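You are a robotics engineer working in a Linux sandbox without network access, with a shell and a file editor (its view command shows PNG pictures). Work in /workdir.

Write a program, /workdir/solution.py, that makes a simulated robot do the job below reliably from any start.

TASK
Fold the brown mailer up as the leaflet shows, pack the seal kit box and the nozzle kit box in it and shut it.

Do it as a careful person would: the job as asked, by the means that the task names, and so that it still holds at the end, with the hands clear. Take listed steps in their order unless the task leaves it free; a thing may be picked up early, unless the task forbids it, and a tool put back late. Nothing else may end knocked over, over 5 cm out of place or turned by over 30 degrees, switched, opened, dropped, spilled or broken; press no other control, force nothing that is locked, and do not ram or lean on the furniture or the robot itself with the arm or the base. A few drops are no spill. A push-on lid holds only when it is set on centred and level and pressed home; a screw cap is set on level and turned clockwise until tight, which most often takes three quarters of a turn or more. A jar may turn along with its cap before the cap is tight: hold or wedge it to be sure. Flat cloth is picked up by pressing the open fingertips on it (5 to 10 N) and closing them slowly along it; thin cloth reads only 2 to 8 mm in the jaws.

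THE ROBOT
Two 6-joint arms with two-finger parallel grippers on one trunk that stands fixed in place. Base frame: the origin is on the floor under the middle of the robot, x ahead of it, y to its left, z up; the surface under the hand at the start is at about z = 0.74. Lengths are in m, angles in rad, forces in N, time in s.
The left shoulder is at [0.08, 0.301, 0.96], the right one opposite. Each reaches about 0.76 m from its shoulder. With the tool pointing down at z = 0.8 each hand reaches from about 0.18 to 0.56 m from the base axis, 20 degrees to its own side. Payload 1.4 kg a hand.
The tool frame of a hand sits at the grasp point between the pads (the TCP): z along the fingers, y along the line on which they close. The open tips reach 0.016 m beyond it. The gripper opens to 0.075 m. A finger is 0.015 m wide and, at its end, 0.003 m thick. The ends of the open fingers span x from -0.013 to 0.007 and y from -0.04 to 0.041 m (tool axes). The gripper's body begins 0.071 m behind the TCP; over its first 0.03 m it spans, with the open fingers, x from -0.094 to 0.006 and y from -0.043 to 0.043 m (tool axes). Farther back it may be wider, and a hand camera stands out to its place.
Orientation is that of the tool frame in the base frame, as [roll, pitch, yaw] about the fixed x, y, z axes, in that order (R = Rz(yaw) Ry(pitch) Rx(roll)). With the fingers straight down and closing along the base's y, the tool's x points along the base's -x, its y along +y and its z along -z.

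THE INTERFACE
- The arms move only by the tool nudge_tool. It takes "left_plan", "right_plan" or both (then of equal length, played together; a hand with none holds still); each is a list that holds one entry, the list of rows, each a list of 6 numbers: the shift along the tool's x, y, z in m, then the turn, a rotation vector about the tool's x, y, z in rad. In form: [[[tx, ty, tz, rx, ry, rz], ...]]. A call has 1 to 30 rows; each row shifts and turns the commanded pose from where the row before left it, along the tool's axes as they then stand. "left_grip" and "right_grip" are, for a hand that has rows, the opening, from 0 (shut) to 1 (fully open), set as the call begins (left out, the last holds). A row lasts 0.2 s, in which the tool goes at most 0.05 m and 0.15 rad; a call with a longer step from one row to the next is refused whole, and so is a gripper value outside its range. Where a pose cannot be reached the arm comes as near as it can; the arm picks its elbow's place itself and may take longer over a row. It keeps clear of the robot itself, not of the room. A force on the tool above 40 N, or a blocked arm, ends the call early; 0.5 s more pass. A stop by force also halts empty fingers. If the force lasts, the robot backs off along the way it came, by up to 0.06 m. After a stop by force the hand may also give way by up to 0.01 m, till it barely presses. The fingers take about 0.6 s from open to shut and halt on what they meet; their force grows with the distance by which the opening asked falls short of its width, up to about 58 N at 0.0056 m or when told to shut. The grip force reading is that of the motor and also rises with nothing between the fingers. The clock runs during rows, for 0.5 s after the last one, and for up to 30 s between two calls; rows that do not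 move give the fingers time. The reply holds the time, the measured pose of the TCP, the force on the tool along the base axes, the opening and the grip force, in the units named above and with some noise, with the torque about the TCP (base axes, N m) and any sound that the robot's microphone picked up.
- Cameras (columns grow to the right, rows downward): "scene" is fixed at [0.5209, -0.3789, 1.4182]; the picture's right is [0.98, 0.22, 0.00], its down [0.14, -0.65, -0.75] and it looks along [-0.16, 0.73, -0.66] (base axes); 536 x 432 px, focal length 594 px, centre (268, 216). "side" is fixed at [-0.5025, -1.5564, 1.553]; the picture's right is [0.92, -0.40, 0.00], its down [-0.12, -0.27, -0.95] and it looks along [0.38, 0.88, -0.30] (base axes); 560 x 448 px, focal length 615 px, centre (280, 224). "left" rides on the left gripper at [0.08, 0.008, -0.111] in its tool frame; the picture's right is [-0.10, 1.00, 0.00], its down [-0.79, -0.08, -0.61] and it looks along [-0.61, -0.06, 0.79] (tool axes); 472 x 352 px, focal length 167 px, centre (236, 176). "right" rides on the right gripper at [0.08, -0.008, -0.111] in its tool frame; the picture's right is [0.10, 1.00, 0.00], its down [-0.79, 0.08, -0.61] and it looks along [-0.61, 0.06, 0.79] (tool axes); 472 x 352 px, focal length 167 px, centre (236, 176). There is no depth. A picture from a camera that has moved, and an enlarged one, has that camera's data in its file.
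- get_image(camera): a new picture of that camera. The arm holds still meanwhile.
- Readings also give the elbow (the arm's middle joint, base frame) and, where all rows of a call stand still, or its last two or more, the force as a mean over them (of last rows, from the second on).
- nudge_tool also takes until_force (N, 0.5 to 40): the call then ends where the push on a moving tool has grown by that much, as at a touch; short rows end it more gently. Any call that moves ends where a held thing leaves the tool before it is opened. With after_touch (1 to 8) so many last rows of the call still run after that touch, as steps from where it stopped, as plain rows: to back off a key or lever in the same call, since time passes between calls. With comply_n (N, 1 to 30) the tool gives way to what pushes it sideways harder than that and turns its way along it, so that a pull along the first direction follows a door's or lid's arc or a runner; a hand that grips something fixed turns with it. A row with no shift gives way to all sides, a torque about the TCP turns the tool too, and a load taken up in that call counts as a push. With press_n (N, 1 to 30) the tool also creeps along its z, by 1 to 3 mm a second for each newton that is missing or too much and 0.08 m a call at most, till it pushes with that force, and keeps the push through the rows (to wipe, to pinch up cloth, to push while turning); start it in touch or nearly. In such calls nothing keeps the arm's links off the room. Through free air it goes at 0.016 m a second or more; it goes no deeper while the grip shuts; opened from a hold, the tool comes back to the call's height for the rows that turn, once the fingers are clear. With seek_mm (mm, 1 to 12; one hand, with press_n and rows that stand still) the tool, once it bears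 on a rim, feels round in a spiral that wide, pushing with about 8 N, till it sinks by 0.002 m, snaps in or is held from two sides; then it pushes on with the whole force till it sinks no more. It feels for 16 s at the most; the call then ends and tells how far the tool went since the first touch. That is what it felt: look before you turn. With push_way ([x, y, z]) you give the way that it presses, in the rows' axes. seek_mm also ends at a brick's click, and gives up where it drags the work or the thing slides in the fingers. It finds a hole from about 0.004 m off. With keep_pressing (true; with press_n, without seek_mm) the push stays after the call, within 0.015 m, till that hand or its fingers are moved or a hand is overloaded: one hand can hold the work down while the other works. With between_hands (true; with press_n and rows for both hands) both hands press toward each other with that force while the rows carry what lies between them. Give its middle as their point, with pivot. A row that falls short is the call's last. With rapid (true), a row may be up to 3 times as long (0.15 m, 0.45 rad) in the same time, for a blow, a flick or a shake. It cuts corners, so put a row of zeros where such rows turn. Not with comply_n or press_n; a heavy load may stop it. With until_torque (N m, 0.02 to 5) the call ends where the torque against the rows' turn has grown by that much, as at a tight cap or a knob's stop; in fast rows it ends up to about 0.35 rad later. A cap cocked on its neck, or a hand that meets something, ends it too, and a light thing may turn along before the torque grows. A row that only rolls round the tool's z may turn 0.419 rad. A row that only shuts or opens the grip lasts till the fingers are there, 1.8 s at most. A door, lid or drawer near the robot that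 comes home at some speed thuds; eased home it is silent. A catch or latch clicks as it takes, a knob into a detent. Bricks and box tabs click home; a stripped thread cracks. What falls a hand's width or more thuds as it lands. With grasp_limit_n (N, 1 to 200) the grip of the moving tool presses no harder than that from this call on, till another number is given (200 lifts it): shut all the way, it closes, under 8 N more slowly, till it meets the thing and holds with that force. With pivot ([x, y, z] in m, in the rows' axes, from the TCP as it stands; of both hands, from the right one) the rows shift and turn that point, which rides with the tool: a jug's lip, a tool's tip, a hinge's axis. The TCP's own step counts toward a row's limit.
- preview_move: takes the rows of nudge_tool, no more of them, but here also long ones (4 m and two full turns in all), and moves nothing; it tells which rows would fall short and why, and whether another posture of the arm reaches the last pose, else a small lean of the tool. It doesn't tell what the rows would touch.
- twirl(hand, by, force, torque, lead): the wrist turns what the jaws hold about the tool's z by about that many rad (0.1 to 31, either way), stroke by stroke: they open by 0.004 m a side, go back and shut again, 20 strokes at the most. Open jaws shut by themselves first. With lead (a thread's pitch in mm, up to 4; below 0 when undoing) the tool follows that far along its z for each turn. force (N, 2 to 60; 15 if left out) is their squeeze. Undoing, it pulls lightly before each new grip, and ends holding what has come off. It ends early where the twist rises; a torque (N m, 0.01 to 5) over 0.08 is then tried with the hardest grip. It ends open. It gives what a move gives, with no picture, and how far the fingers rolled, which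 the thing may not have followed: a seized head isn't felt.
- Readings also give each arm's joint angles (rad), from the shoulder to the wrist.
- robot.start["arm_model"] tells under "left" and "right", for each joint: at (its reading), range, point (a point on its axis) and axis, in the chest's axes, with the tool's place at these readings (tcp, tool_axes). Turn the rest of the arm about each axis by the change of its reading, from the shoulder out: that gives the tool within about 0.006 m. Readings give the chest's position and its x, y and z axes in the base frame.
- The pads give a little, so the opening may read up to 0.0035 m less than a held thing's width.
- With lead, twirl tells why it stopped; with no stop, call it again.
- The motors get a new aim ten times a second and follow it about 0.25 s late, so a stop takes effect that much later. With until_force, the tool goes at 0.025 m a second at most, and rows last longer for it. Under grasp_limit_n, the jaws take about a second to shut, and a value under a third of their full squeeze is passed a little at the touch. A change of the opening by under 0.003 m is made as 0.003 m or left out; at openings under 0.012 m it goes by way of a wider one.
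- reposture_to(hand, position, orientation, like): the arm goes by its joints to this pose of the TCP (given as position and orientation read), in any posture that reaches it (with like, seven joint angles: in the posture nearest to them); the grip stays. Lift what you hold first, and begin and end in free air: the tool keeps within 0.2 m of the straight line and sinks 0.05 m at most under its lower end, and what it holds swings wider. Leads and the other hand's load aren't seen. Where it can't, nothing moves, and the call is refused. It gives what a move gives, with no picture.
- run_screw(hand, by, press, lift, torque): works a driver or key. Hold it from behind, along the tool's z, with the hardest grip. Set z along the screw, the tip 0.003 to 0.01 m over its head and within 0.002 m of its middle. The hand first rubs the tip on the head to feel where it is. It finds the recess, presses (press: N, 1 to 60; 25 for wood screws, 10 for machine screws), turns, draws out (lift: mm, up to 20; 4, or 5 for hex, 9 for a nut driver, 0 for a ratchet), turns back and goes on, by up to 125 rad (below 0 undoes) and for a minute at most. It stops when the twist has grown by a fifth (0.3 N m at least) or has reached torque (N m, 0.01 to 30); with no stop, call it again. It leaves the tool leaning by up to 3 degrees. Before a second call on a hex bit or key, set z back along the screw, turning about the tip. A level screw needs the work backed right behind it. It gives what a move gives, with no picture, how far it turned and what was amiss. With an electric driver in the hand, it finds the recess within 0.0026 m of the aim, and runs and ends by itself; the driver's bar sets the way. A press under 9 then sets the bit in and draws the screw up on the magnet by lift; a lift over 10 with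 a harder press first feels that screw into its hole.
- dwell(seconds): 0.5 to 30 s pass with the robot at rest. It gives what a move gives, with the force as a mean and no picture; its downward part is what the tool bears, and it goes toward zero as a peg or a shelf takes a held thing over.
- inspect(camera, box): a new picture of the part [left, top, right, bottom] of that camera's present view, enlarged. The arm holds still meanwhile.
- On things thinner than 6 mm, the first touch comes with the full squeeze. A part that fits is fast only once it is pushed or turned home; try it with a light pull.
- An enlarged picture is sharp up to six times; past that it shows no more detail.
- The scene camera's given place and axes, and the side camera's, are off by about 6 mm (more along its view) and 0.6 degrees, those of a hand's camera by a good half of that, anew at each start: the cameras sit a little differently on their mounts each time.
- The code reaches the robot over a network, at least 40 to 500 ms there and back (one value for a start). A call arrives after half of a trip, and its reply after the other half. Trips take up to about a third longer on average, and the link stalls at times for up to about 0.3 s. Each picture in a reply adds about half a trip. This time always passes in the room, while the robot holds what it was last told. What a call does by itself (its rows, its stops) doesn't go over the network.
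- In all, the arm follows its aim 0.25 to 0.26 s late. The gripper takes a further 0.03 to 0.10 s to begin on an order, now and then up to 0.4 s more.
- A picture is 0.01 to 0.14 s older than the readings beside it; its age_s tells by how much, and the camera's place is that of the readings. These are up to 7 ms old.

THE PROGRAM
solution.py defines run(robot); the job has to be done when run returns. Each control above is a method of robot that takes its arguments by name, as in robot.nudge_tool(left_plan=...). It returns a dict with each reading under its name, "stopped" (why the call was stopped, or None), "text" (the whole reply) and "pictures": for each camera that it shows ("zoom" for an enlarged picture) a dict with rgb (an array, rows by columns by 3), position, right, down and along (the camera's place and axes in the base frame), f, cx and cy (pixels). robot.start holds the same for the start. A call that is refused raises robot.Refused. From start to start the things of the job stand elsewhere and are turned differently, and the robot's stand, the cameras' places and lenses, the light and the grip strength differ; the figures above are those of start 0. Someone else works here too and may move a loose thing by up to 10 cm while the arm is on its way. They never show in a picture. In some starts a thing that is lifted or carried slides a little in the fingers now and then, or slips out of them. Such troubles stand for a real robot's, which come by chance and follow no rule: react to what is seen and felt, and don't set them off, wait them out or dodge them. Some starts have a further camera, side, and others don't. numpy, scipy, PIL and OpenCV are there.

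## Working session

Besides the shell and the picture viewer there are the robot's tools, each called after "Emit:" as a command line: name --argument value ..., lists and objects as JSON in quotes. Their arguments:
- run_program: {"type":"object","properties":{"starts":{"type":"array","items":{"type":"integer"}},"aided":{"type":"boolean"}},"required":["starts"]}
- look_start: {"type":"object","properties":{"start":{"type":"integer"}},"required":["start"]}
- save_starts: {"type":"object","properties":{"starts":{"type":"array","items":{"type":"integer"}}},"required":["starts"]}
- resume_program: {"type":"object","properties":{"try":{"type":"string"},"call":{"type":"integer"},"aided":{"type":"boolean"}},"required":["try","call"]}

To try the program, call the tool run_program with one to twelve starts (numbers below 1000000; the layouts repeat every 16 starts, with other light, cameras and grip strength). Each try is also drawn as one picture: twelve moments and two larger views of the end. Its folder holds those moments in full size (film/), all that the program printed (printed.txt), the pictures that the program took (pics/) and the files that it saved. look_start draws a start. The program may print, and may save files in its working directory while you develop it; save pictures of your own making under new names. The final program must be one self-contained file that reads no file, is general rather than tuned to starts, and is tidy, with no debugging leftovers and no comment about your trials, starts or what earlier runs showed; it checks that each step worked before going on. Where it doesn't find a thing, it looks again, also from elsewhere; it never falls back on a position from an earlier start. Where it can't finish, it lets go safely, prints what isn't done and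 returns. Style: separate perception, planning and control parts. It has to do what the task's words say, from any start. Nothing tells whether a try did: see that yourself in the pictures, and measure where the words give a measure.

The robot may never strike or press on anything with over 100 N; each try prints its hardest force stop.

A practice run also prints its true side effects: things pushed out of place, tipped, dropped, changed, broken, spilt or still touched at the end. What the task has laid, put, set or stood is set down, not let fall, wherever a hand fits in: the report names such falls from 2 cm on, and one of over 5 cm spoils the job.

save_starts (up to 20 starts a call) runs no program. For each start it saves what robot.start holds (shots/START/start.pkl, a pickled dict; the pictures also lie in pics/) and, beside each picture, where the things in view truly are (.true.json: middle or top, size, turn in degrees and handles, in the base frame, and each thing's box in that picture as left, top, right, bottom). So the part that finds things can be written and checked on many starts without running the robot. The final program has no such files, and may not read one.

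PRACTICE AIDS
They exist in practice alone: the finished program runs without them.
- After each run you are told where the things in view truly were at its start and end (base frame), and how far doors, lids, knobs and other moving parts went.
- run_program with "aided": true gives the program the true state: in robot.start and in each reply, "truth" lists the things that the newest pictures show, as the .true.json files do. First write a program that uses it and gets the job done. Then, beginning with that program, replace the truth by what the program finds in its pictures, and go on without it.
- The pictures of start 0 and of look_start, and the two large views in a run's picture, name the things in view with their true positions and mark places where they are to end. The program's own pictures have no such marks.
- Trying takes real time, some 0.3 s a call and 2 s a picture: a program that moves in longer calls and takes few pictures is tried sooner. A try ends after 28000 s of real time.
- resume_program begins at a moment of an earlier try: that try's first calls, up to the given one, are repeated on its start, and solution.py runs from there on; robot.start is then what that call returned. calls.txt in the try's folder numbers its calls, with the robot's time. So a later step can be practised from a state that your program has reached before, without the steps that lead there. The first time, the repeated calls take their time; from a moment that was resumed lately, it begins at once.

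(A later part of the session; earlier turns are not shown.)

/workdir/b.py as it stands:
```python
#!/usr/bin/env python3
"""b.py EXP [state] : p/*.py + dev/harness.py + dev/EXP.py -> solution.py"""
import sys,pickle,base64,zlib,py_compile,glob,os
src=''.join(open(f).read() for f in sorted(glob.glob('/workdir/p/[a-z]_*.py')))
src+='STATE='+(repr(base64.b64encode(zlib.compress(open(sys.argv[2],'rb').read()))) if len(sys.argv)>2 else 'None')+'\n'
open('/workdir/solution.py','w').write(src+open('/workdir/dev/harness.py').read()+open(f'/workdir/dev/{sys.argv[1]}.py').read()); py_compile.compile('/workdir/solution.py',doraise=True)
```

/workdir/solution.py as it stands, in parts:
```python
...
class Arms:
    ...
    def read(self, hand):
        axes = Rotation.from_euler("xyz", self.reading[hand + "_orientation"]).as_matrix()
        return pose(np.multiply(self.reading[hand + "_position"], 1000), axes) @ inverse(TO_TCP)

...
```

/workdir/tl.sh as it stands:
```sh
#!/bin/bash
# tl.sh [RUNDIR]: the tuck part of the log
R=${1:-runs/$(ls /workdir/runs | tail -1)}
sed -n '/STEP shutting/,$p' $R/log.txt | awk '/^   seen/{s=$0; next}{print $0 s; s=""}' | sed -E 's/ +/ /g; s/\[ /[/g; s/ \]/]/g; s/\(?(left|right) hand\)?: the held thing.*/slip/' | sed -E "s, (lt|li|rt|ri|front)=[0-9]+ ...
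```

```bash
cd /workdir; ./tl.sh runs/104_start97 | cut -c1-1500; for d in runs/104_start{96,104,107,110,101,102,109,111,103}; do echo $d; ./tl.sh $d | grep -o "seen[^|]*\|[-0-9]*,[0-9]* lag.*" | tail -1 | grep -o "seen [0-9,-]*\|true [0-9,-]*\|@.*" | tr '\n' ' ' | cut -c1-420; echo; done; grep -n "def curl" -B1 -A75 p/i_hands.py
```

```text
STEP shutting the lid left 0.3 x=0.0 flip=1.0 pitch=10.0
 [815] 3,2 lag [2.2 -5.5] lead [0. 0. 0.] L err[0.5 -2.2 5.5] w55.7 
 [816] 20,6 lag [-1. -4.2] lead [0.9 -2.2 0.] L err[0.5 0. 6.6] w55.7 
 [817] 16,25 lag [-1.3 -1.4] lead [0.5 -3.9 0.] L err[0.4 1. 5.3] w55.7 
 [818] 8,45 lag [1.3 0.4] lead [-0. -4.4 0.] L err[0.5 -1.3 4.1] w55.5 
 [819] 2,62 lag [1.5 0.2] lead [0.5 -4.3 0.] L err[0.4 -2.2 4.1] w55.7 
 [820] -2,80 lag [1.7 -3.] lead [1.1 -4.2 0.] L err[-0.1 -2.9 7.3] w55.7 
 [821] 0,94 lag [-0.1 9.4] lead [1.8 -5.4 0.] L err[0.6 -1.7 -4.] w55.7 
 [824] 2,106 lag [2.5 -3.9] lead [1.7 -1.6 0.] L err[-0. -1.1 -0.6] w55.9 seen 2,102 ag=0.93/291/0.9 dy=6 true 7,103 r37 r2[5.6 -16.5]
 [827] 4,116 lag [-2.1 -1.1] lead [-3.7 -3.2 0.] L err[0.4 1.3 -2.] w52.8 seen 3,117 ag=0.94/291/1.1 dy=-4 true 6,118 r40 r2[-39.6 -13.3]
 [830] 8,118 lag [-3.6 2.6] lead [-0.1 -3.7 0.] L err[0.7 3.9 1.7] w43.3 seen 5,121 ag=0.97/308/1.0 dy=0 true 6,122 r44 r2[-38.9 -0.6]
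 [833] 20,120 lag [0.8 3.6] lead [-1.8 -2.6 0.] L err[0.8 1. -0.9] w42.4 seen 20,119 ag=0.97/262/1.8 dy=-0 true 18,124 r44 r2[-41.7 0.8]
 [836] lost L err[1.2 3.2 0.2] w42.4 seen 32,93 ag=0.96/238/1.9 dy=-2 true 30,125 r46 r2[-40.6 1.9]
 [838] risen (6.222739352452503, 0.5468199776329143) L err[-0.9 2.8 -5.4] w70.5 
TROUBLE the tuck flap has not gone in seen 15,129 ag=0.96/285/2.0 dy=-1 true 13,68 r63 r2[19. -12.]
 [841] trouble L err[-0.9 2.8 -5.4] w70.5 dM=[0.9 1.2 0.2] lid=13 tuck=68
 look76 [849] t=2443 ag=0.94/682 dM=[1. 1.4 -0.1] lid=15 tuck=67 ERR [0.5 0.5 -0.2] 
STEP opening the lid again right 1.8 lean=30.0 flip=1.0 pitch=20.0
 [860] held L err[-1.9 -0.7 -3.6] w0.0 R err[-2.2 1.4 6.2] w0.0 
 look77 [869] t=2505 ag=0.92/749 dM=[-0.1 0.5 0.3] lid=-3 tuck=53 lw=90 ERR [0.2 1. 0.1] 
 places 7995 5932 tried 1 rough 0.38 best 1.38 shutting the lid
MOVE [371.5 13.3 -59.5] [371.5 13.3 -59.5]
STEP shutting the lid left 0.3 x=0.0 flip=1.0 pitch=10.0
 [876] -3,53 lag [1.5 -4.1] lead [0. 0. 0.] L err[0.1 -1.5 4.2] w56.0 
 [877] 2,62 lag [0. 5.] lead [0.6 -1.7 0.] L err[-1.2 -0.1 -3.4] w56.0 
 [878] -2,80 lag [1.2 1.3] lead [0.6 0.3 0.] L err[-1.1 -1.4 -1.7] w56.0 
 [879] 0,94 lag [-0.2 5.5] lead [1.1 0.9 0.] L err[-1.4 -0.9 -6.4] w56.0 
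 [882] 2,106 lag [-0.6 -4.7] lead [1. 3. 0.] L err[-1.9 0.8 -3.1] w56.0 seen 1,103 ag=0.96/300/0.8 dy=0 true 2,104 r40 r2[9.1 -12.]
 [885] 4,116 lag [-8.1 -4.2] lead [0.5 1.2 0.] L err[-1.4 5.7 -2.6] w52.2 seen 1,119 ag=0.97/318/0.9 dy=-0 true 2,120 r41 r2[-34.4 -13.3]
 [888] 8,118 lag [-2.8 1.6] lead [-2.5 -0.5 0.] L err[-0.3 5.4 -0.7] w43.3 seen 6,119 ag=0.96/309/1.0 dy=0 true 6,120 r43 r2[-38.2 -0.7]
 [891] 20,120 lag [-1.3 3.7] lead [-3.6 0.1 0.] L err[-1. 4.9 -3.7] w42.8 seen 18,118 ag=0.96/258/1.7 dy=-0 true 16,126 r46 r2[-42.5 0.9]
 [894] 35,120 lag [-1.7 1.5] lead [-3.8 1.6 0.] L err[-1.1 5.5 -2.9] w42.6 seen 24,131 ag=0.97/222/3.0 dy=-10 true 22,132 r54 r2[-44.5 2.2]
 [895] 47,120 lag [-6.8 1.5] lead [5.5 2.2 0.] L err[-1.2 1.3 -3.7] w40.9 
 [896] 55,120 lag [-4.5 -2.5] lead [2.8 2.8 0.] L err[-1.1 1.6 -0.3] w40.3 
 [897] 63,120 lag [-3.3 -6.1] lead [1. 1.8 0.] L err[-1. 2.2 4.4] w40.3 
 [898] 68,118 lag [-3.9 -6.6] lead [-0.3 -0.6 0.] L err[-1.3 3.9 7.6] w44.1 
 [899] 70,101 lag [-8.6 -3.5] lead [-1.8 -3.3 0.] L err[-0.9 11. 5.5] w45.8 
 [900] 72,100 lag [-5.2 0.4] lead [-5.3 -4.7 0.] L err[0.2 10.7 3.] w50.3 
 [901] 75,98 lag [-7.9 -3.1] lead [-7.4 -4.5 0.] L err[0.1 15.3 5.8] w53.0 
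 [902] 79,96 lag [-8.4 -7.] lead [-10.5 -5.7 0.] L err[0.4 19. 10.1] w62.3 
 [903] 85,92 lag [-9.2 -12.5] lead [-13.9 -8.5 0.] L err[0.7 23.2 17.7] w70.5 
 [904] 92,88 lag [-9.2 -18.7] lead [-15. -13.5 0.] L err[0.8 24.4 28.2] w70.5 
 [908] risen (7.6342183478877805, 1.0007961954802589) L err[-2.8 3.2 -6.3] w70.3 
TROUBLE the tuck flap has not gone in seen 13,77 ag=0.97/209/1.3 dy=-46 true 13,79 r56 r2[-34.7 -5.7]
 [911] trouble L err[-2.6 3.3 -6.3] w70.3 dM=[0.9 -1. 0.] lid=13 tuck=79
 look84 [919] t=2637 ag=0.92/691 dM=[0.9 -0.1 -0.5] lid=12 tuck=79 ERR [0.5 0.6 -0.5] 
 places 7883 7226 tried 1 rough 1.75 best 2.95 opening the lid again
MOVE [323.1 -15.9 -57.6] [323.1 -15.9 -57.6]
STEP opening the lid again left 1.8 lean=20.0 flip=1.0 pitch=-20.0
 [930] held L err[-0.2 -1.9 -2.1] w0.0 R err[4.4 -3. -3.7] w0.0 
 look85 [939] t=2707 ag=0.92/724 dM=[-0.2 1.1 0.1] lid=-6 tuck=75 ERR [0.5 1.5 0.] 
 places 7982 4697 tried 1 rough 1.06 best 2.04 shutting the lid
MOVE [324. -15.2 -57.5] [324. -15.2 -57.5]
STEP shutting the lid left 0.4 x=0.0 flip=1.0 pitch=10.0
 [946] -6,75 lag [0.9 -4.1] lead [0. 0. 0.] L err[-0.8 -0.7 4.1] w56.2 
 [947] -2,80 lag [-1.4 4.9] lead [0.4 -1.6 0.] L err[-1.4 1.5 -3.3] w56.2 
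 [948] 0,94 lag [-0.9 4.2] lead [-0.2 0.3 0.] L err[-0.8 1.1 -4.6] w56.2 
 [951] 2,106 lag [-3.3 -1.6] lead [-0.6 2. 0.] L err[-3. 3.8 -4.] w56.2 seen 1,107 ag=0.94/362/0.8 dy=-0 true 1,107 r40 r2[7.4 -12.9]
 [954] 4,116 lag [-5. -2.7] lead [-1.8 1.3 0.] L err[-2.4 6.3 -3.4] w52.2 seen 2,118 ag=0.94/353/0.8 dy=0 true 2,120 r41 r2[-35.1 -13.5]
 [957] 8,118 lag [-3.2 1.9] lead [-4. 0.3 0.] L err[-1.1 7.4 -1.5] w43.3 seen 4,119 ag=0.94/350/0.9 dy=-0 true 4,121 r44 r2[-38.1 -0.7]
 [960] 20,120 lag [-1. 2.1] lead [-5.2 1. 0.] L err[-0.8 6.2 -2.7] w41.6 seen 17,121 ag=0.95/298/1.8 dy=-0 true 15,125 r45 r2[-40.3 1.]
 [963] 35,120 lag [-0.6 0.7] lead [-5.3 1.9 0.] L err[-1.6 5.7 -2.3] w41.6 seen 32,112 ag=0.96/323/1.4 dy=-2 true 30,125 r45 r2[-39.5 1.7]
 [964] 47,120 lag [-1. -3.1] lead [-3.2 2.1 2.] L err[-1.2 4.1 1.1] w39.1 
 [965] 55,120 lag [-0.1 -3.5] lead [-3.6 0.9 2.] L err[-2. 3.6 2.6] w39.1 
 [966] 63,120 lag [1.2 -3.6] lead [-3.6 -0.5 2.] L err[-1.7 2.3 4.1] w39.1 
 [967] 68,118 lag [6.6 -1.] lead [-3.1 -1.9 2.] L err[-1.2 -3.4 2.8] w42.0 
 [968] 70,101 lag [6.8 5.2] lead [-0.5 -2.3 2.] L err[-1.4 -6.5 -2.6] w46.0 
 [969] 72,100 lag [5.9 6.1] lead [2.3 -0.3 2.] L err[-1.9 -8.3 -5.2] w50.0 
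 [970] 75,98 lag [3.8 5.3] lead [4.6 2.2 2.] L err[-1.7 -8.4 -6.8] w54.0 
 [971] 79,96 lag [-0.3 2.] lead [6.1 4.3 2.] L err[-1.6 -5.8 -5.7] w61.9 
 [972] 85,92 lag [-2.5 0.5] lead [6. 5.1 2.] L err[-2.3 -3.5 -4.8] w69.9 
 [973] 92,88 lag [-2.1 1.2] lead [5. 5.3 2.] L err[-2.1 -2.9 -5.9] w69.9 
 [977] risen (5.794257623517969, 0.4525772040559774) L err[-1.8 2.4 -4.9] w69.9 
 look92 [984] t=2797 ag=0.91/628 dM=[0.5 0.7 -0.] lid=92 tuck=88 rw=91 ERR [0.6 1.1 -0.1] seen 119,88 ag=0.96/346/15.0 dy=-3 true 92,88 r-71 r2[-52. -66.5]
 saved 23 call 984
 saved 24 call 984
FINISHED
END lbe=90 lw=89 lo=90 rfe=90
took 2797.67
runs/104_start96
seen 123,88 true 91,88 

runs/104_start104
seen 112,88 true 91,88 

runs/104_start107
seen 87,88 true 91,88 

runs/104_start110
seen 112,88 true 92,88 

runs/104_start101
seen 92,105 true 91,88 

runs/104_start102
seen 99,88 true 91,88 

runs/104_start109
seen 103,86 true 92,88 

runs/104_start111
seen 119,88 true 91,88 

runs/104_start103
seen 113,73 true 91,88 

262-
263:    def curl(self, tuck, choice, station, lead):
264-        """Goes to a station and puts right what the pictures show of the flap, or else the readings of the hand.
265-
266-        `lead` is kept up to date with how far the hand has to aim off, and how much it has to shut further.
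267-        Tells whether the flap has come along.
268-        """
269-        arms, scene, hand = self.arms, self.scene, choice.hand
270-        (tool, opening, at), state, wedged = tuck.tool(choice.notes, station), tuck.state(station), station.gap <= 0
271-        for _ in range(3):
272-            mailer = scene.mailer
273-            arms.move({hand: [Way(mailer @ pose(lead[:3]) @ tool, mailer[:3, :3] @ (0, station.back, -station.down), at)]},
274-                      step=7, swing=5, rest=1, openings={hand: opening - lead[3] * wedged}, grasp_limit_n=200)
275-            lag, short = apply(tool, at) - apply(inverse(mailer) @ arms.tool(hand), at), 0
276-            if station.tuck > 100 and station.lid < 40:
277-                agreement = self.watch(hand, [state, state | {"lid": station.lid + 25, "tuck": 60}, state | {"tuck": 15}])
278-                short = max(min(station.tuck, 116) - scene.angles["tuck"], 0)
279-                if agreement < .5 or short > 22 or carry_length(mailer, scene.mailer) > 20:
280-                    self.note('lost')  #D
281-                    return False
282-                if agreement > self.SURE and not wedged:
283-                    lag = 1.75 * (tuck.spot(state) - tuck.spot(state | {"lid": scene.angles["lid"], "tuck": station.tuck - short}))
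284-            self.note(f'{station.lid:.0f},{station.tuck:.0f} lag {lag[1:]} lead {lead[1:]}')  #D
285-            lead += (*.4 * lag - place_of(inverse(mailer) @ scene.mailer), .5 * short * wedged)
286-            lead[:] = np.clip(lead, (0, -15, -15, 0), (0, 20, 20, 12))
287-            if short < (5 if station.tuck > 110 else 12):
288-                return True
289-        return short < 9
290-
291-    def tuck(self, tuck, choice):
292-        arms, scene, hand, lead = self.arms, self.scene, choice.hand, np.zeros(4)
293-        for station in tuck.stations():
294-            tool, _, at = tuck.tool(choice.notes, station)
295-            if not self.curl(tuck, choice, station, lead):
296-                break
297-        else:
298-            arms.move({hand: [Way(scene.mailer @ tool, -12 * Z, at)]})
299-            arms.wait(self.SETTING_TIME)
300-        arms.move({hand: [Way(scene.mailer @ tool)]}, rest=2, openings={hand: 70})
301-        arms.move({hand: [Way(pose(70 * Z) @ scene.mailer @ tool)]})
302-        self.note(f'risen {apart(arms.aim[hand], arms.read(hand))}')  #D
303-        state = tuck.state(station)
304-        sprung = [state | {"lid": share * station.lid, "tuck": bend} for share, bend in ((.6, 5), (.6, 30), (.5, 60))]
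305-        if self.watch(hand, [state] + sprung) > self.SURE and not tuck.done(scene) or station.lid < 90:
306-            raise Trouble("the tuck flap has not gone in")
307-
308-    def pack(self, pack, choice, check):
309-        arms, hand, kit, scene = self.arms, choice.hand, pack.kit, self.scene
310-        grasp, (over, placed) = kit.place @ choice.notes["grasp"], scene.mailer @ choice.stroke.tools[0, 2:4]
311-
312-        def held():
313-            return abs(arms.opening(hand) - kit.size[1]) < 6
314-
315-        def carry(tool):
316-            arms.travel(hand, tool, kit.size[1], scene.without(kit), (Solid([kit.corners], 8, 2, 30), inverse(choice.notes["grasp"])))
317-            if not held():
318-                raise Trouble(f"the {kit.name} has slipped out of the hand")
319-
320-        def set_down(tool, opening):
321-            arms.move({hand: [Way(pose(20 * Z) @ tool), Way(tool, -2 * Z)]}, step=6, rest=2)
322-            self.note('placed')  #D
323-            if (arms.tool(hand) - tool)[2, 3] > 17:
324-                raise Trouble(f"the {kit.name} has met something on its way down")
325-            arms.move({hand: [Way(tool)]}, rest=3, openings={hand: opening})
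326-            kit.place = tool @ inverse(choice.notes["grasp"])
327-
328-        arms.move({hand: [Way(pose(25 * Z) @ grasp), Way(grasp)]}, rest=1)
329-        arms.grip(hand, 0, 20, rest=6)
330-        self.note('grasped')  #D
331-        if not held():
332-            raise Trouble(f"the {kit.name} is not in the hand")
333-        try:
334-            arms.move({hand: [Way(pose(30 * Z) @ grasp)]}, rest=3)
335-            carry(over)
336-            self.note('over')  #D
337-            check(hand)
338-            set_down(placed, choice.stroke.openings[0, 4])
```

```bash
cd /workdir; cat dry.py | head -40; cat dryall.sh; timeout 500 ./dry.py runs/104_start103/05.st 16 2>&1 | tail -30 | cut -c1-200; ./b.py all; python3 -c "import ast;ast.parse(open('solution.py').read())"
```

```text
#!/usr/bin/env python3
"""dry.py STATE [stop]: kinematic dry run of the whole job from a saved state; the card does what is planned"""
import sys,pickle,os,glob
st=os.path.abspath(sys.argv[1]); out='/tmp/dry_'+st.split('/')[-2]; os.makedirs(out,exist_ok=True); os.chdir(out)
exec(compile(''.join(open(f).read() for f in sorted(glob.glob('/workdir/p/[a-z]_*.py')))+open('/workdir/dev/harness.py').read(),'all','exec'))
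d=pickle.load(open(st,'rb'))
class Fake:
    class Refused(Exception): pass
    def __init__(s):
        s.c={h:d['aim'][h]@pose(-16*Z) for h in HANDS}; s.w={h:w/1000 for h,w in d['w'].items()}; s.start=s.rep()
    def rep(s):
        r={'stopped':None,'text':'time'}
        for h in HANDS: r.update({h+'_position':place_of(s.c[h])/1000,h+'_orientation':Rotation.from_matrix(s.c[h][:3,:3]).as_euler('xyz'),h+'_gripper_width':s.w[h]})
        return r
    def nudge_tool(s,**k):
        for h in HANDS:
            if h+'_grip' in k:
                s.w[h]=k[h+'_grip']*.075
                if k[h+'_grip']==0: s.w[h]=.045 if k.get('grasp_limit_n')==20 else .002 if k.get('grasp_limit_n')==40 or 'back wall' in Dev.step else 0
                if k.get("grasp_limit_n")==9 and s.w[h]>.04: s.w[h]=.06
            for row in k.get(h+'_plan',[[]])[0]: s.c[h]=s.c[h]@pose(np.array(row[:3])*1000,from_rotvec(row[3:]))
        return s.rep()
    def __getattr__(s,n): return lambda **k: s.rep()
give=lambda *a:np.zeros(6)
def pinch(self,hand,what,force=40): self.arms.grip(hand,3)
Hands.pinch=pinch
Job.check=lambda *a:None
def watch(self,hand,g): self.scene.angles.update(g[0]); return .9
Hands.watch=watch
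Job.find_mailer=lambda self,*a:self.hands.park_both()
Job.spot=lambda *a:True
kit_gone=lambda *a:False
Eyes.view=lambda *a:None
Dev.dry=True
j=restore(Fake(),d); Dev.stop=int(sys.argv[2]) if len(sys.argv)>2 else 99
try: whole(j)
except Stop: pass
except Trouble as e: log('ABORT',e)
except Exception: log('ABORT',traceback.format_exc()[-1200:])
log('calls',Dev.n,'took',time.time()-Dev.t0)
#!/bin/bash
# dryall.sh STATES...: dry runs, two at a time; results in /tmp/dry_*/log.txt
export OMP_NUM_THREADS=1 OPENBLAS_NUM_THREADS=1
printf '%s\n' "$@" | xargs -P2 -I{} sh -c './dry.py {} >/dev/null 2>&1'
   places 1820 74 tried 59 rough 16.16 best inf rolling in the right side wall
   places 1820 313 tried 59 rough 5.91 best inf raising the right side wall
   places 1959 1217 tried 21 rough 3.67 best 5.96 folding the left back ear
MOVE [ 317.1  -36.2 -141.5] [ 340. -200.  130.]
STEP moving the mailer right 0.2 x=28.0 flip=1.0 pitch=0.0
STEP folding the left back ear right 2.9 spot=[-122.   70.] follow=0.4
   places 1802 85 tried 21 rough 15.85 best 29.85 raising the left side wall
MOVE [ 340. -200.  130.] [ 440. -160. -100.]
STEP moving the mailer right 0.1 x=28.0 flip=1.0 pitch=0.0
STEP folding the right back ear right 1.8 spot=[122.  70.] follow=0.2
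STEP folding the right front ear right 0.7 spot=[122. -63.] follow=0.0
STEP folding the left front ear left 0.6 spot=[-122.  -63.] follow=0.0
STEP raising the left side wall right 1.6 x=50.0 flip=1.0 pitch=-30.0
STEP raising the right side wall right 0.1 x=-28.0 flip=1.0 pitch=0.0
STEP standing the back wall upright left 0.4 x=-119.0 flip=-1.0 pitch=-50.0
STEP rolling in the left side wall left 4.2 y=-12.0 flip=-1.0 pitch=-25.0 steep=0.0
STEP locking the left side wall right 0.2 at=[-5.1  2.3  0. ]
STEP rolling in the right side wall right 7.2 y=-6.0 flip=1.0 pitch=-30.0 steep=0.0
STEP locking the right side wall right 0.2 at=[5.1 2.3 0. ]
calls 612 took 247.54
```

```bash
cd /workdir; grep -A14 "saved 05" runs/104_start103/log.txt | grep "places\|MOVE\|STEP" | cut -c1-150; head -12 /tmp/dry_104_start103/log.txt | cut -c1-150
```

```text
   places 1820 74 tried 59 rough 16.16 best inf rolling in the right side wall
   places 1820 313 tried 59 rough 5.91 best inf raising the right side wall
   places 1959 1217 tried 21 rough 3.67 best 5.96 folding the left back ear
MOVE [ 317.1  -36.2 -141.5] [ 340. -200.  130.]
STEP moving the mailer right 0.2 x=28.0 flip=1.0 pitch=0.0
STEP folding the left back ear right 2.5 spot=[-122.   63.] follow=0.4
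   places 1820 74 tried 59 rough 16.16 best inf rolling in the right side wall
   places 1820 313 tried 59 rough 5.91 best inf raising the right side wall
   places 1959 1217 tried 21 rough 3.67 best 5.96 folding the left back ear
MOVE [ 317.1  -36.2 -141.5] [ 340. -200.  130.]
STEP moving the mailer right 0.2 x=28.0 flip=1.0 pitch=0.0
STEP folding the left back ear right 2.9 spot=[-122.   70.] follow=0.4
   saved 06 call 295
   places 1802 85 tried 21 rough 15.85 best 29.85 raising the left side wall
MOVE [ 340. -200.  130.] [ 440. -160. -100.]
STEP moving the mailer right 0.1 x=28.0 flip=1.0 pitch=0.0
STEP folding the right back ear right 1.8 spot=[122.  70.] follow=0.2
   saved 07 call 327
```

Emit:
run_program --starts '[98,115,121,122,124,116,114,118,126,112,117,127]' --aided true

```text
start 98: the program ran to its end; ended at 2565 s after 1294 calls; force stops 1, the hardest at 40 N; side effects: none; picture: runs/105_start98/film.png
truly, at the start (base frame, m): brown mailer middle [0.31, 0.203, 0.741], turned -176.0 degrees; seal kit box middle [0.425, 0.413, 0.75], turned 139.0 degrees; brown mailer inside top [0.31, 0.199, 0.743], turned -176.0 degrees; nozzle kit box middle [0.364, -0.089, 0.75], turned 3.0 degrees; brown mailer right lid wing middle [0.222, 0.032, 0.741], turned to 0.0 degrees (shut 90.0, open 0.0); brown mailer lid middle [0.322, 0.039, 0.741], turned to -0.0 degrees (shut 90.0, open 0.0); brown mailer right back ear middle [0.208, 0.114, 0.741], turned to 0.0 degrees (shut 90.0, open 0.0); brown mailer tuck flap middle [0.327, -0.038, 0.741], turned to -0.0 degrees (shut 90.0, open 0.0); brown mailer back wall middle [0.316, 0.12, 0.741], turned to -0.0 degrees (shut 90.0, open 0.0); brown mailer left lid wing middle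 [0.422, 0.047, 0.741], turned to 0.0 degrees (shut 90.0, open 0.0); brown mailer right outer wall middle [0.19, 0.194, 0.741], turned to -0.0 degrees (shut 90.0, open 0.0); brown mailer left back ear middle [0.423, 0.13, 0.741], turned to 0.0 degrees (shut 90.0, open 0.0); brown mailer right wall top middle [0.155, 0.192, 0.741], turned to -0.0 degrees (shut 90.0, open 0.0); port cap middle [0.322, -0.173, 0.751], turned -90.0 degrees; brown mailer right inner wall middle [0.121, 0.189, 0.741], turned to -0.0 degrees (shut 90.0, open 0.0); brown mailer left outer wall middle [0.429, 0.212, 0.741], turned to -0.0 degrees (shut 90.0, open 0.0)
truly, at the end (base frame, m): brown mailer middle [0.396, 0.166, 0.741], turned -94.0 degrees; seal kit box middle [0.386, 0.436, 0.75], turned 120.0 degrees; brown mailer inside top [0.4, 0.165, 0.743], turned -94.0 degrees; nozzle kit box middle [0.368, -0.109, 0.75], turned 2.0 degrees; port cap middle [0.322, -0.235, 0.751], turned -90.0 degrees; port cap middle [0.322, -0.173, 0.751], turned -90.0 degrees; port cap middle [0.322, -0.297, 0.751], turned -90.0 degrees; inlet valve middle [0.39, -0.183, 0.753], turned -90.0 degrees; brown mailer left inner wall middle [0.404, 0.295, 0.82], turned to 22.8 degrees (shut 90.0, open 0.0); brown mailer left wall top middle [0.405, 0.301, 0.787], turned to 37.9 degrees (shut 90.0, open 0.0); port cap middle [0.322, -0.359, 0.751], turned -90.0 degrees; inlet valve middle [0.45, -0.183, 0.753], turned -65.0 degrees; brown mailer left lid wing middle [0.467, 0.261, 0.853], turned to 0.3 degrees (shut 90.0, open 0.0); brown mailer right inner wall middle [0.385, 0.003, 0.809], turned to -0.6 degrees (shut 90.0, open 0.0); brown mailer left front ear middle [0.354, 0.254, 0.779], turned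 to 87.7 degrees (shut 90.0, open 0.0); brown mailer left outer wall middle [0.403, 0.277, 0.763], turned to 41.7 degrees (shut 90.0, open 0.0)
truly, parts that move: brown mailer right lid wing turns from 90 (shut) to 0 (open) degrees: 0 at the start, 0 to 0.3 on the way, 0.1 at the end; brown mailer lid turns from 90 (shut) to 0 (open) degrees: -0 at the start, -0.1 to 17.1 on the way, 5 at the end; brown mailer right back ear turns from 90 (shut) to 0 (open) degrees: 0 at the start, -23.8 to 158.3 on the way, 93.7 at the end; brown mailer tuck flap turns from 90 (shut) to 0 (open) degrees: -0 at the start, -36.9 to 135.9 on the way, -0.7 at the end; brown mailer back wall turns from 90 (shut) to 0 (open) degrees: -0 at the start, -0.2 to 146.4 on the way, 80.7 at the end; brown mailer left lid wing turns from 90 (shut) to 0 (open) degrees: 0 at the start, 0 to 1.1 on the way, 0.3 at the end; brown mailer right outer wall turns from 90 (shut) to 0 (open) degrees: -0 at the start, -0.1 to 90.6 on the way, 39.8 at the end; brown mailer left back ear turns from 90 (shut) to 0 (open) degrees: 0 at the start, -23.8 to 147.5 on the way, 86.9 at the end
raising the front flap: a move ended early: stopped in row 16 (left hand): the force on the tool passed its limit at 40 N (the readings are from after the stop); the commanded pose is now the measured one
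raising the front flap: the front flap did not come up
raising the tuck flap: the tuck flap did not come up
rolling in the left side wall: the wall is not in the right hand
rolling in the left side wall: the wall is not in the right hand
rolling in the left side wall: the wall is not in the right hand
rolling in the left side wall: the wall is not in the right hand
rolling in the left side wall: the wall is not in the right hand
rolling in the left side wall: the wall is not in the right hand
rolling in the left side wall: the wall is not in the right hand
rolling in the left side wall: the wall is not in the right hand
rolling in the left side wall: the wall is not in the right hand

start 115: the program ran to its end; ended at 1905 s after 984 calls; force stops 0; side effects: seal kit on the floor; nozzle kit on the floor; picture: runs/105_start115/film.png
truly, at the start (base frame, m): brown mailer middle [0.388, -0.091, 0.741], turned -163.0 degrees; seal kit box middle [0.685, 0.045, 0.75], turned 174.0 degrees; brown mailer inside top [0.389, -0.095, 0.743], turned -163.0 degrees; nozzle kit box middle [0.235, -0.327, 0.75], turned 177.0 degrees; brown mailer right back ear middle [0.31, -0.201, 0.741], turned to 0.0 degrees (shut 90.0, open 0.0); brown mailer right lid wing middle [0.342, -0.277, 0.741], turned to 0.0 degrees (shut 90.0, open 0.0); brown mailer back wall middle [0.413, -0.17, 0.741], turned to -0.0 degrees (shut 90.0, open 0.0); brown mailer lid middle [0.437, -0.248, 0.741], turned to -0.0 degrees (shut 90.0, open 0.0); brown mailer right outer wall middle [0.274, -0.126, 0.741], turned to -0.0 degrees (shut 90.0, open 0.0); brown mailer right wall top middle [0.24, -0.137, 0.741], turned to -0.0 degrees (shut 90.0, open 0.0); brown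 mailer right inner wall middle [0.208, -0.147, 0.741], turned to -0.0 degrees (shut 90.0, open 0.0); brown mailer tuck flap middle [0.46, -0.322, 0.741], turned to -0.0 degrees (shut 90.0, open 0.0); brown mailer right front ear middle [0.261, -0.045, 0.741], turned to -0.0 degrees (shut 90.0, open 0.0); brown mailer left lid wing middle [0.533, -0.218, 0.741], turned to 0.0 degrees (shut 90.0, open 0.0); brown mailer left back ear middle [0.515, -0.137, 0.741], turned to 0.0 degrees (shut 90.0, open 0.0); inlet valve middle [0.146, -0.405, 0.753], turned -135.0 degrees
truly, at the end (base frame, m): brown mailer middle [0.174, 0.232, 0.108], turned -157.0 degrees; seal kit box middle [0.107, 0.295, 0.032], turned 29.0 degrees; brown mailer inside top [0.173, 0.234, 0.111], turned -157.0 degrees; nozzle kit box middle [-0.054, 0.246, 0.01], turned -14.0 degrees; inlet valve middle [0.146, -0.405, 0.753], turned -135.0 degrees; inlet valve middle [0.189, -0.448, 0.753], turned -110.0 degrees; inlet valve middle [0.231, -0.49, 0.753], turned -85.0 degrees
truly, parts that move: brown mailer right back ear turns from 90 (shut) to 0 (open) degrees: 0 at the start, -21.6 to 154 on the way, 89.4 at the end; brown mailer right lid wing turns from 90 (shut) to 0 (open) degrees: 0 at the start, 0 to 152.4 on the way, 90.2 at the end; brown mailer back wall turns from 90 (shut) to 0 (open) degrees: -0 at the start, -0.1 to 145.6 on the way, 89.6 at the end; brown mailer lid turns from 90 (shut) to 0 (open) degrees: -0 at the start, -0.1 to 38.7 on the way, 31.1 at the end; brown mailer right outer wall turns from 90 (shut) to 0 (open) degrees: -0 at the start, -0.1 to 90.4 on the way, 89.6 at the end; brown mailer right wall top turns from 90 (shut) to 0 (open) degrees: -0 at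 the start, -0 to 99.3 on the way, 92 at the end; brown mailer right inner wall turns from 90 (shut) to 0 (open) degrees: -0 at the start, -0.1 to 110.3 on the way, 86.6 at the end; brown mailer tuck flap turns from 90 (shut) to 0 (open) degrees: -0 at the start, -38 to 138 on the way, 133.3 at the end
raising the front flap: the front flap did not come up
raising the tuck flap: the tuck flap did not come up
packing the nozzle kit box: the mailer has been moved
packing the nozzle kit box: the nozzle kit box has been moved
  return _methods._mean(a, axis=axis, dtype=dtype,
  ret = ret.dtype.type(ret / rcount)

start 121: the program ran to its end; ended at 1646 s after 832 calls; force stops 0; side effects: none; picture: runs/105_start121/film.png
truly, at the start (base frame, m): brown mailer middle [0.389, -0.088, 0.741], turned -99.0 degrees; seal kit box middle [0.572, 0.161, 0.75], turned -174.0 degrees; brown mailer inside top [0.393, -0.089, 0.743], turned -99.0 degrees; nozzle kit box middle [0.255, -0.316, 0.75], turned -52.0 degrees; brown mailer right wall top middle [0.365, -0.241, 0.741], turned to -0.0 degrees (shut 90.0, open 0.0); brown mailer right inner wall middle [0.36, -0.275, 0.741], turned to -0.0 degrees (shut 90.0, open 0.0); brown mailer right front ear middle [0.292, -0.182, 0.741], turned to -0.0 degrees (shut 90.0, open 0.0); brown mailer right outer wall middle [0.371, -0.207, 0.741], turned to -0.0 degrees (shut 90.0, open 0.0); brown mailer right back ear middle [0.453, -0.207, 0.741], turned to 0.0 degrees (shut 90.0, open 0.0); inlet valve middle [0.182, -0.37, 0.753], turned -135.0 degrees; brown mailer front wall middle [0.308, -0.075, 0.741], turned to 0.0 degrees (shut 90.0, open 0.0); inlet valve middle [0.224, -0.412, 0.753],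 turned -110.0 degrees; inlet valve middle [0.267, -0.455, 0.753], turned -85.0 degrees; brown mailer back wall middle [0.471, -0.101, 0.741], turned to -0.0 degrees (shut 90.0, open 0.0); brown mailer right lid wing middle [0.536, -0.213, 0.741], turned to 0.0 degrees (shut 90.0, open 0.0); brown mailer left front ear middle [0.325, 0.031, 0.741], turned to -0.0 degrees (shut 90.0, open 0.0)
truly, at the end (base frame, m): brown mailer middle [0.326, -0.082, 0.741], turned -119.0 degrees; seal kit box middle [0.327, -0.077, 0.753], turned 62.0 degrees; brown mailer inside top [0.33, -0.084, 0.743], turned -119.0 degrees; nozzle kit box middle [0.326, -0.074, 0.773], turned 61.0 degrees; leaflet middle [0.34, -0.662, 0.873], turned -135.0 degrees; inlet valve middle [0.267, -0.455, 0.753], turned -85.0 degrees; inlet valve middle [0.224, -0.412, 0.753], turned -110.0 degrees; outlet valve middle [0.062, -0.66, 0.753], turned -85.0 degrees; inlet valve middle [0.182, -0.37, 0.753], turned -135.0 degrees; outlet valve middle [0.019, -0.617, 0.753], turned -110.0 degrees; port cap middle [-0.078, -0.534, 0.751], turned -135.0 degrees; brown mailer left front ear middle [0.342, 0.007, 0.772], turned to 89.4 degrees (shut 90.0, open 0.0); brown mailer left outer wall middle [0.369, -0.004, 0.773], turned to 89.6 degrees (shut 90.0, open 0.0); brown mailer left wall top middle [0.368, -0.007, 0.804], turned to 92.6 degrees (shut 90.0, open 0.0); brown mailer left inner wall middle [0.366, -0.011, 0.774], turned to 86.8 degrees (shut 90.0, open 0.0); brown mailer left lid wing middle [0.364, -0.017, 0.779], turned to 93.7 degrees (shut 90.0, open 0.0)
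truly, parts that move: brown mailer right wall top turns from 90 (shut) to 0 (open) degrees: -0 at the start, -0 to 98.7 on the way, 87.7 at the end; brown mailer right inner wall turns from 90 (shut) to 0 (open) degrees: -0 at the start, -0 to 109.1 on the way, 91.6 at the end; brown mailer right front ear turns from 90 (shut) to 0 (open) degrees: -0 at the start, -20.8 to 159 on the way, 89.4 at the end; brown mailer right outer wall turns from 90 (shut) to 0 (open) degrees: -0 at the start, -0 to 90.5 on the way, 89.6 at the end; brown mailer right back ear turns from 90 (shut) to 0 (open) degrees: 0 at the start, -24.4 to 158.1 on the way, 89.5 at the end; brown mailer front wall turns from 90 (shut) to 0 (open) degrees: 0 at the start, 0 to 145.6 on the way, 89.2 at the end; brown mailer back wall turns from 90 (shut) to 0 (open) degrees: -0 at the start, -0.1 to 146.6 on the way, 91.2 at the end; brown mailer right lid wing turns from 90 (shut) to 0 (open) degrees: 0 at the start, 0 to 150.2 on the way, 89.3 at the end
raising the tuck flap: the tuck flap did not come up

start 122: the program ran to its end; ended at 1769 s after 795 calls; force stops 1, the hardest at 40 N; side effects: none; picture: runs/105_start122/film.png
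truly, at the start (base frame, m): brown mailer middle [0.394, -0.023, 0.741], turned -138.0 degrees; seal kit box middle [0.716, 0.03, 0.75], turned -102.0 degrees; brown mailer inside top [0.397, -0.026, 0.743], turned -138.0 degrees; nozzle kit box middle [0.362, -0.282, 0.75], turned 109.0 degrees; brown mailer right back ear middle [0.369, -0.155, 0.741], turned to 0.0 degrees (shut 90.0, open 0.0); brown mailer right inner wall middle [0.254, -0.149, 0.741], turned to -0.0 degrees (shut 90.0, open 0.0); brown mailer right wall top middle [0.279, -0.126, 0.741], turned to -0.0 degrees (shut 90.0, open 0.0); brown mailer right lid wing middle [0.43, -0.212, 0.741], turned to 0.0 degrees (shut 90.0, open 0.0); brown mailer right outer wall middle [0.305, -0.103, 0.741], turned to -0.0 degrees (shut 90.0, open 0.0); inlet valve middle [0.217, -0.334, 0.753], turned -135.0 degrees; port cap middle [0.176, -0.279, 0.751], turned -135.0 degrees; inlet valve middle [0.26, -0.377, 0.753], turned -110.0 degrees; inlet valve middle [0.302, -0.419, 0.753], turned -85.0 degrees; brown mailer back wall middle [0.45, -0.085, 0.741], turned to -0.0 degrees (shut 90.0, open 0.0); brown mailer lid middle [0.504, -0.145, 0.741], turned to -0.0 degrees (shut 90.0, open 0.0); brown mailer right front ear middle [0.26, -0.034, 0.741], turned to -0.0 degrees (shut 90.0, open 0.0)
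truly, at the end (base frame, m): brown mailer middle [0.318, -0.064, 0.741], turned -89.0 degrees; seal kit box middle [0.313, -0.068, 0.753], turned 91.0 degrees; brown mailer inside top [0.322, -0.064, 0.743], turned -89.0 degrees; nozzle kit box middle [0.316, -0.057, 0.773], turned -88.0 degrees; inlet valve middle [0.302, -0.419, 0.753], turned -85.0 degrees; inlet valve middle [0.26, -0.377, 0.753], turned -110.0 degrees; leaflet middle [0.375, -0.627, 0.873], turned -135.0 degrees; inlet valve middle [0.217, -0.334, 0.753], turned -135.0 degrees; port cap middle [0.088, -0.367, 0.751], turned -135.0 degrees; outlet valve middle [0.097, -0.624, 0.753], turned -85.0 degrees; outlet valve middle [0.054, -0.582, 0.753], turned -110.0 degrees; port cap middle [0.045, -0.411, 0.751], turned -135.0 degrees; port cap middle [0.176, -0.279, 0.751], turned -135.0 degrees; brown mailer left outer wall middle [0.317, 0.025, 0.773], turned to 89.6 degrees (shut 90.0, open 0.0); brown mailer left wall top middle [0.317, 0.021, 0.804], turned to 92.8 degrees (shut 90.0, open 0.0); brown mailer left back ear middle [0.345, 0.022, 0.771], turned to 89.5 degrees (shut 90.0, open 0.0)
truly, parts that move: brown mailer right back ear turns from 90 (shut) to 0 (open) degrees: 0 at the start, -24.1 to 152.5 on the way, 89.4 at the end; brown mailer right inner wall turns from 90 (shut) to 0 (open) degrees: -0 at the start, -0.1 to 110 on the way, 93.6 at the end; brown mailer right wall top turns from 90 (shut) to 0 (open) degrees: -0 at the start, -0.1 to 98.7 on the way, 85.8 at the end; brown mailer right lid wing turns from 90 (shut) to 0 (open) degrees: 0 at the start, -0.3 to 154 on the way, 91.8 at the end; brown mailer right outer wall turns from 90 (shut) to 0 (open) degrees: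 -0 at the start, -0 to 90.4 on the way, 89.6 at the end; brown mailer back wall turns from 90 (shut) to 0 (open) degrees: -0 at the start, -0.1 to 146.5 on the way, 91.2 at the end; brown mailer lid turns from 90 (shut) to 0 (open) degrees: -0 at the start, -0.1 to 91.5 on the way, 91.5 at the end; brown mailer right front ear turns from 90 (shut) to 0 (open) degrees: -0 at the start, -26 to 160.3 on the way, 89.4 at the end
raising the front flap: the front flap did not come up
raising the front flap: a move ended early: stopped in row 6 (right hand): the force on the tool passed its limit at 40 N (the readings are from after the stop); the commanded pose is now the measured one

start 124: the program ran to its end; ended at 1823 s after 939 calls; force stops 1, the hardest at 40 N; side effects: none; picture: runs/105_start124/film.png
truly, at the start (base frame, m): brown mailer middle [0.365, -0.034, 0.741], turned -156.0 degrees; seal kit box middle [0.655, 0.134, 0.75], turned -140.0 degrees; brown mailer inside top [0.367, -0.038, 0.743], turned -156.0 degrees; nozzle kit box middle [0.353, -0.342, 0.75], turned 102.0 degrees; brown mailer right lid wing middle [0.342, -0.225, 0.741], turned to 0.0 degrees (shut 90.0, open 0.0); brown mailer right back ear middle [0.301, -0.153, 0.741], turned to 0.0 degrees (shut 90.0, open 0.0); brown mailer lid middle [0.433, -0.184, 0.741], turned to -0.0 degrees (shut 90.0, open 0.0); brown mailer back wall middle [0.399, -0.11, 0.741], turned to -0.0 degrees (shut 90.0, open 0.0); brown mailer tuck flap middle [0.465, -0.255, 0.741], turned to -0.0 degrees (shut 90.0, open 0.0); brown mailer right outer wall middle [0.256, -0.084, 0.741], turned to -0.0 degrees (shut 90.0, open 0.0); brown mailer right wall top middle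 [0.224, -0.098, 0.741], turned to -0.0 degrees (shut 90.0, open 0.0); inlet valve middle [0.217, -0.334, 0.753], turned -135.0 degrees; port cap middle [0.176, -0.279, 0.751], turned -135.0 degrees; inlet valve middle [0.26, -0.377, 0.753], turned -110.0 degrees; brown mailer right inner wall middle [0.193, -0.112, 0.741], turned to -0.0 degrees (shut 90.0, open 0.0); brown mailer left lid wing middle [0.524, -0.143, 0.741], turned to 0.0 degrees (shut 90.0, open 0.0)
truly, at the end (base frame, m): brown mailer middle [0.389, -0.097, 0.741], turned -80.0 degrees; seal kit box middle [0.384, -0.096, 0.753], turned 100.0 degrees; brown mailer inside top [0.392, -0.096, 0.743], turned -80.0 degrees; nozzle kit box middle [0.383, -0.095, 0.773], turned 98.0 degrees; inlet valve middle [0.302, -0.419, 0.753], turned -85.0 degrees; inlet valve middle [0.26, -0.377, 0.753], turned -110.0 degrees; leaflet middle [0.375, -0.627, 0.873], turned -135.0 degrees; inlet valve middle [0.217, -0.334, 0.753], turned -135.0 degrees; outlet valve middle [0.097, -0.624, 0.753], turned -85.0 degrees; port cap middle [0.176, -0.279, 0.751], turned -135.0 degrees; outlet valve middle [0.054, -0.582, 0.753], turned -110.0 degrees; brown mailer left back ear middle [0.401, -0.008, 0.771], turned to 89.5 degrees (shut 90.0, open 0.0); brown mailer left outer wall middle [0.373, -0.01, 0.773], turned to 89.6 degrees (shut 90.0, open 0.0); brown mailer right front ear middle [0.375, -0.186, 0.772], turned to 89.4 degrees (shut 90.0, open 0.0); brown mailer left wall top middle [0.373, -0.013, 0.805], turned to 89.4 degrees (shut 90.0, open 0.0); brown mailer right wall top middle [0.404, -0.181, 0.805], turned to 87.3 degrees (shut 90.0, open 0.0)
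truly, parts that move: brown mailer right lid wing turns from 90 (shut) to 0 (open) degrees: 0 at the start, 0 to 153.6 on the way, 91.6 at the end; brown mailer right back ear turns from 90 (shut) to 0 (open) degrees: 0 at the start, -21.6 to 154.6 on the way, 89.5 at the end; brown mailer lid turns from 90 (shut) to 0 (open) degrees: -0 at the start, -0.1 to 91.5 on the way, 91.5 at the end; brown mailer back wall turns from 90 (shut) to 0 (open) degrees: -0 at the start, -0.2 to 145.6 on the way, 91.2 at the end; brown mailer tuck flap turns from 90 (shut) to 0 (open) degrees: -0 at the start, -36.8 to 140.2 on the way, 88.1 at the end; brown mailer right outer wall turns from 90 (shut) to 0 (open) degrees: -0 at the start, -0.1 to 90.5 on the way, 89.6 at the end; brown mailer right wall top turns from 90 (shut) to 0 (open) degrees: -0 at the start, -0.1 to 99.2 on the way, 87.3 at the end; brown mailer right inner wall turns from 90 (shut) to 0 (open) degrees: -0 at the start, -0.1 to 110.5 on the way, 92 at the end
raising the front flap: the front flap did not come up
raising the tuck flap: the tuck flap did not come up
raising the tuck flap: a move ended early: stopped in row 5 (right hand): the force on the tool passed its limit at 40 N (the readings are from after the stop); the commanded pose is now the measured one
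raising the tuck flap: the tuck flap did not come up
raising the tuck flap: the tuck flap did not come up
raising the tuck flap: the tuck flap did not come up
raising the tuck flap: the tuck flap did not come up
raising the tuck flap: the tuck flap did not come up
raising the tuck flap: the tuck flap did not come up

start 116: the program ran to its end; ended at 2021 s after 888 calls; force stops 1, the hardest at 40 N; side effects: none; picture: runs/105_start116/film.png
truly, at the start (base frame, m): brown mailer middle [0.352, 0.315, 0.741], turned -125.0 degrees; seal kit box middle [0.584, 0.561, 0.75], turned 178.0 degrees; brown mailer inside top [0.355, 0.312, 0.743], turned -125.0 degrees; nozzle kit box middle [0.484, 0.04, 0.75], turned -52.0 degrees; port cap middle [0.372, -0.321, 0.751], turned -90.0 degrees; port cap middle [0.372, -0.383, 0.751], turned -90.0 degrees; port cap middle [0.372, -0.259, 0.751], turned -90.0 degrees; outlet valve middle [0.44, -0.373, 0.753], turned -90.0 degrees; port cap middle [0.372, -0.197, 0.751], turned -90.0 degrees; outlet valve middle [0.5, -0.373, 0.753], turned -65.0 degrees; port cap middle [0.372, -0.135, 0.751], turned -90.0 degrees; outlet valve middle [0.56, -0.373, 0.753], turned -40.0 degrees; brown mailer left front ear middle [0.346, 0.449, 0.741], turned to -0.0 degrees (shut 90.0, open 0.0); brown mailer front wall middle [0.284, 0.362, 0.741], turned to 0.0 degrees (shut 90.0, open 0.0); port cap middle [0.372, -0.073, 0.751], turned -90.0 degrees; inlet valve middle [0.44, -0.083, 0.753], turned -90.0 degrees
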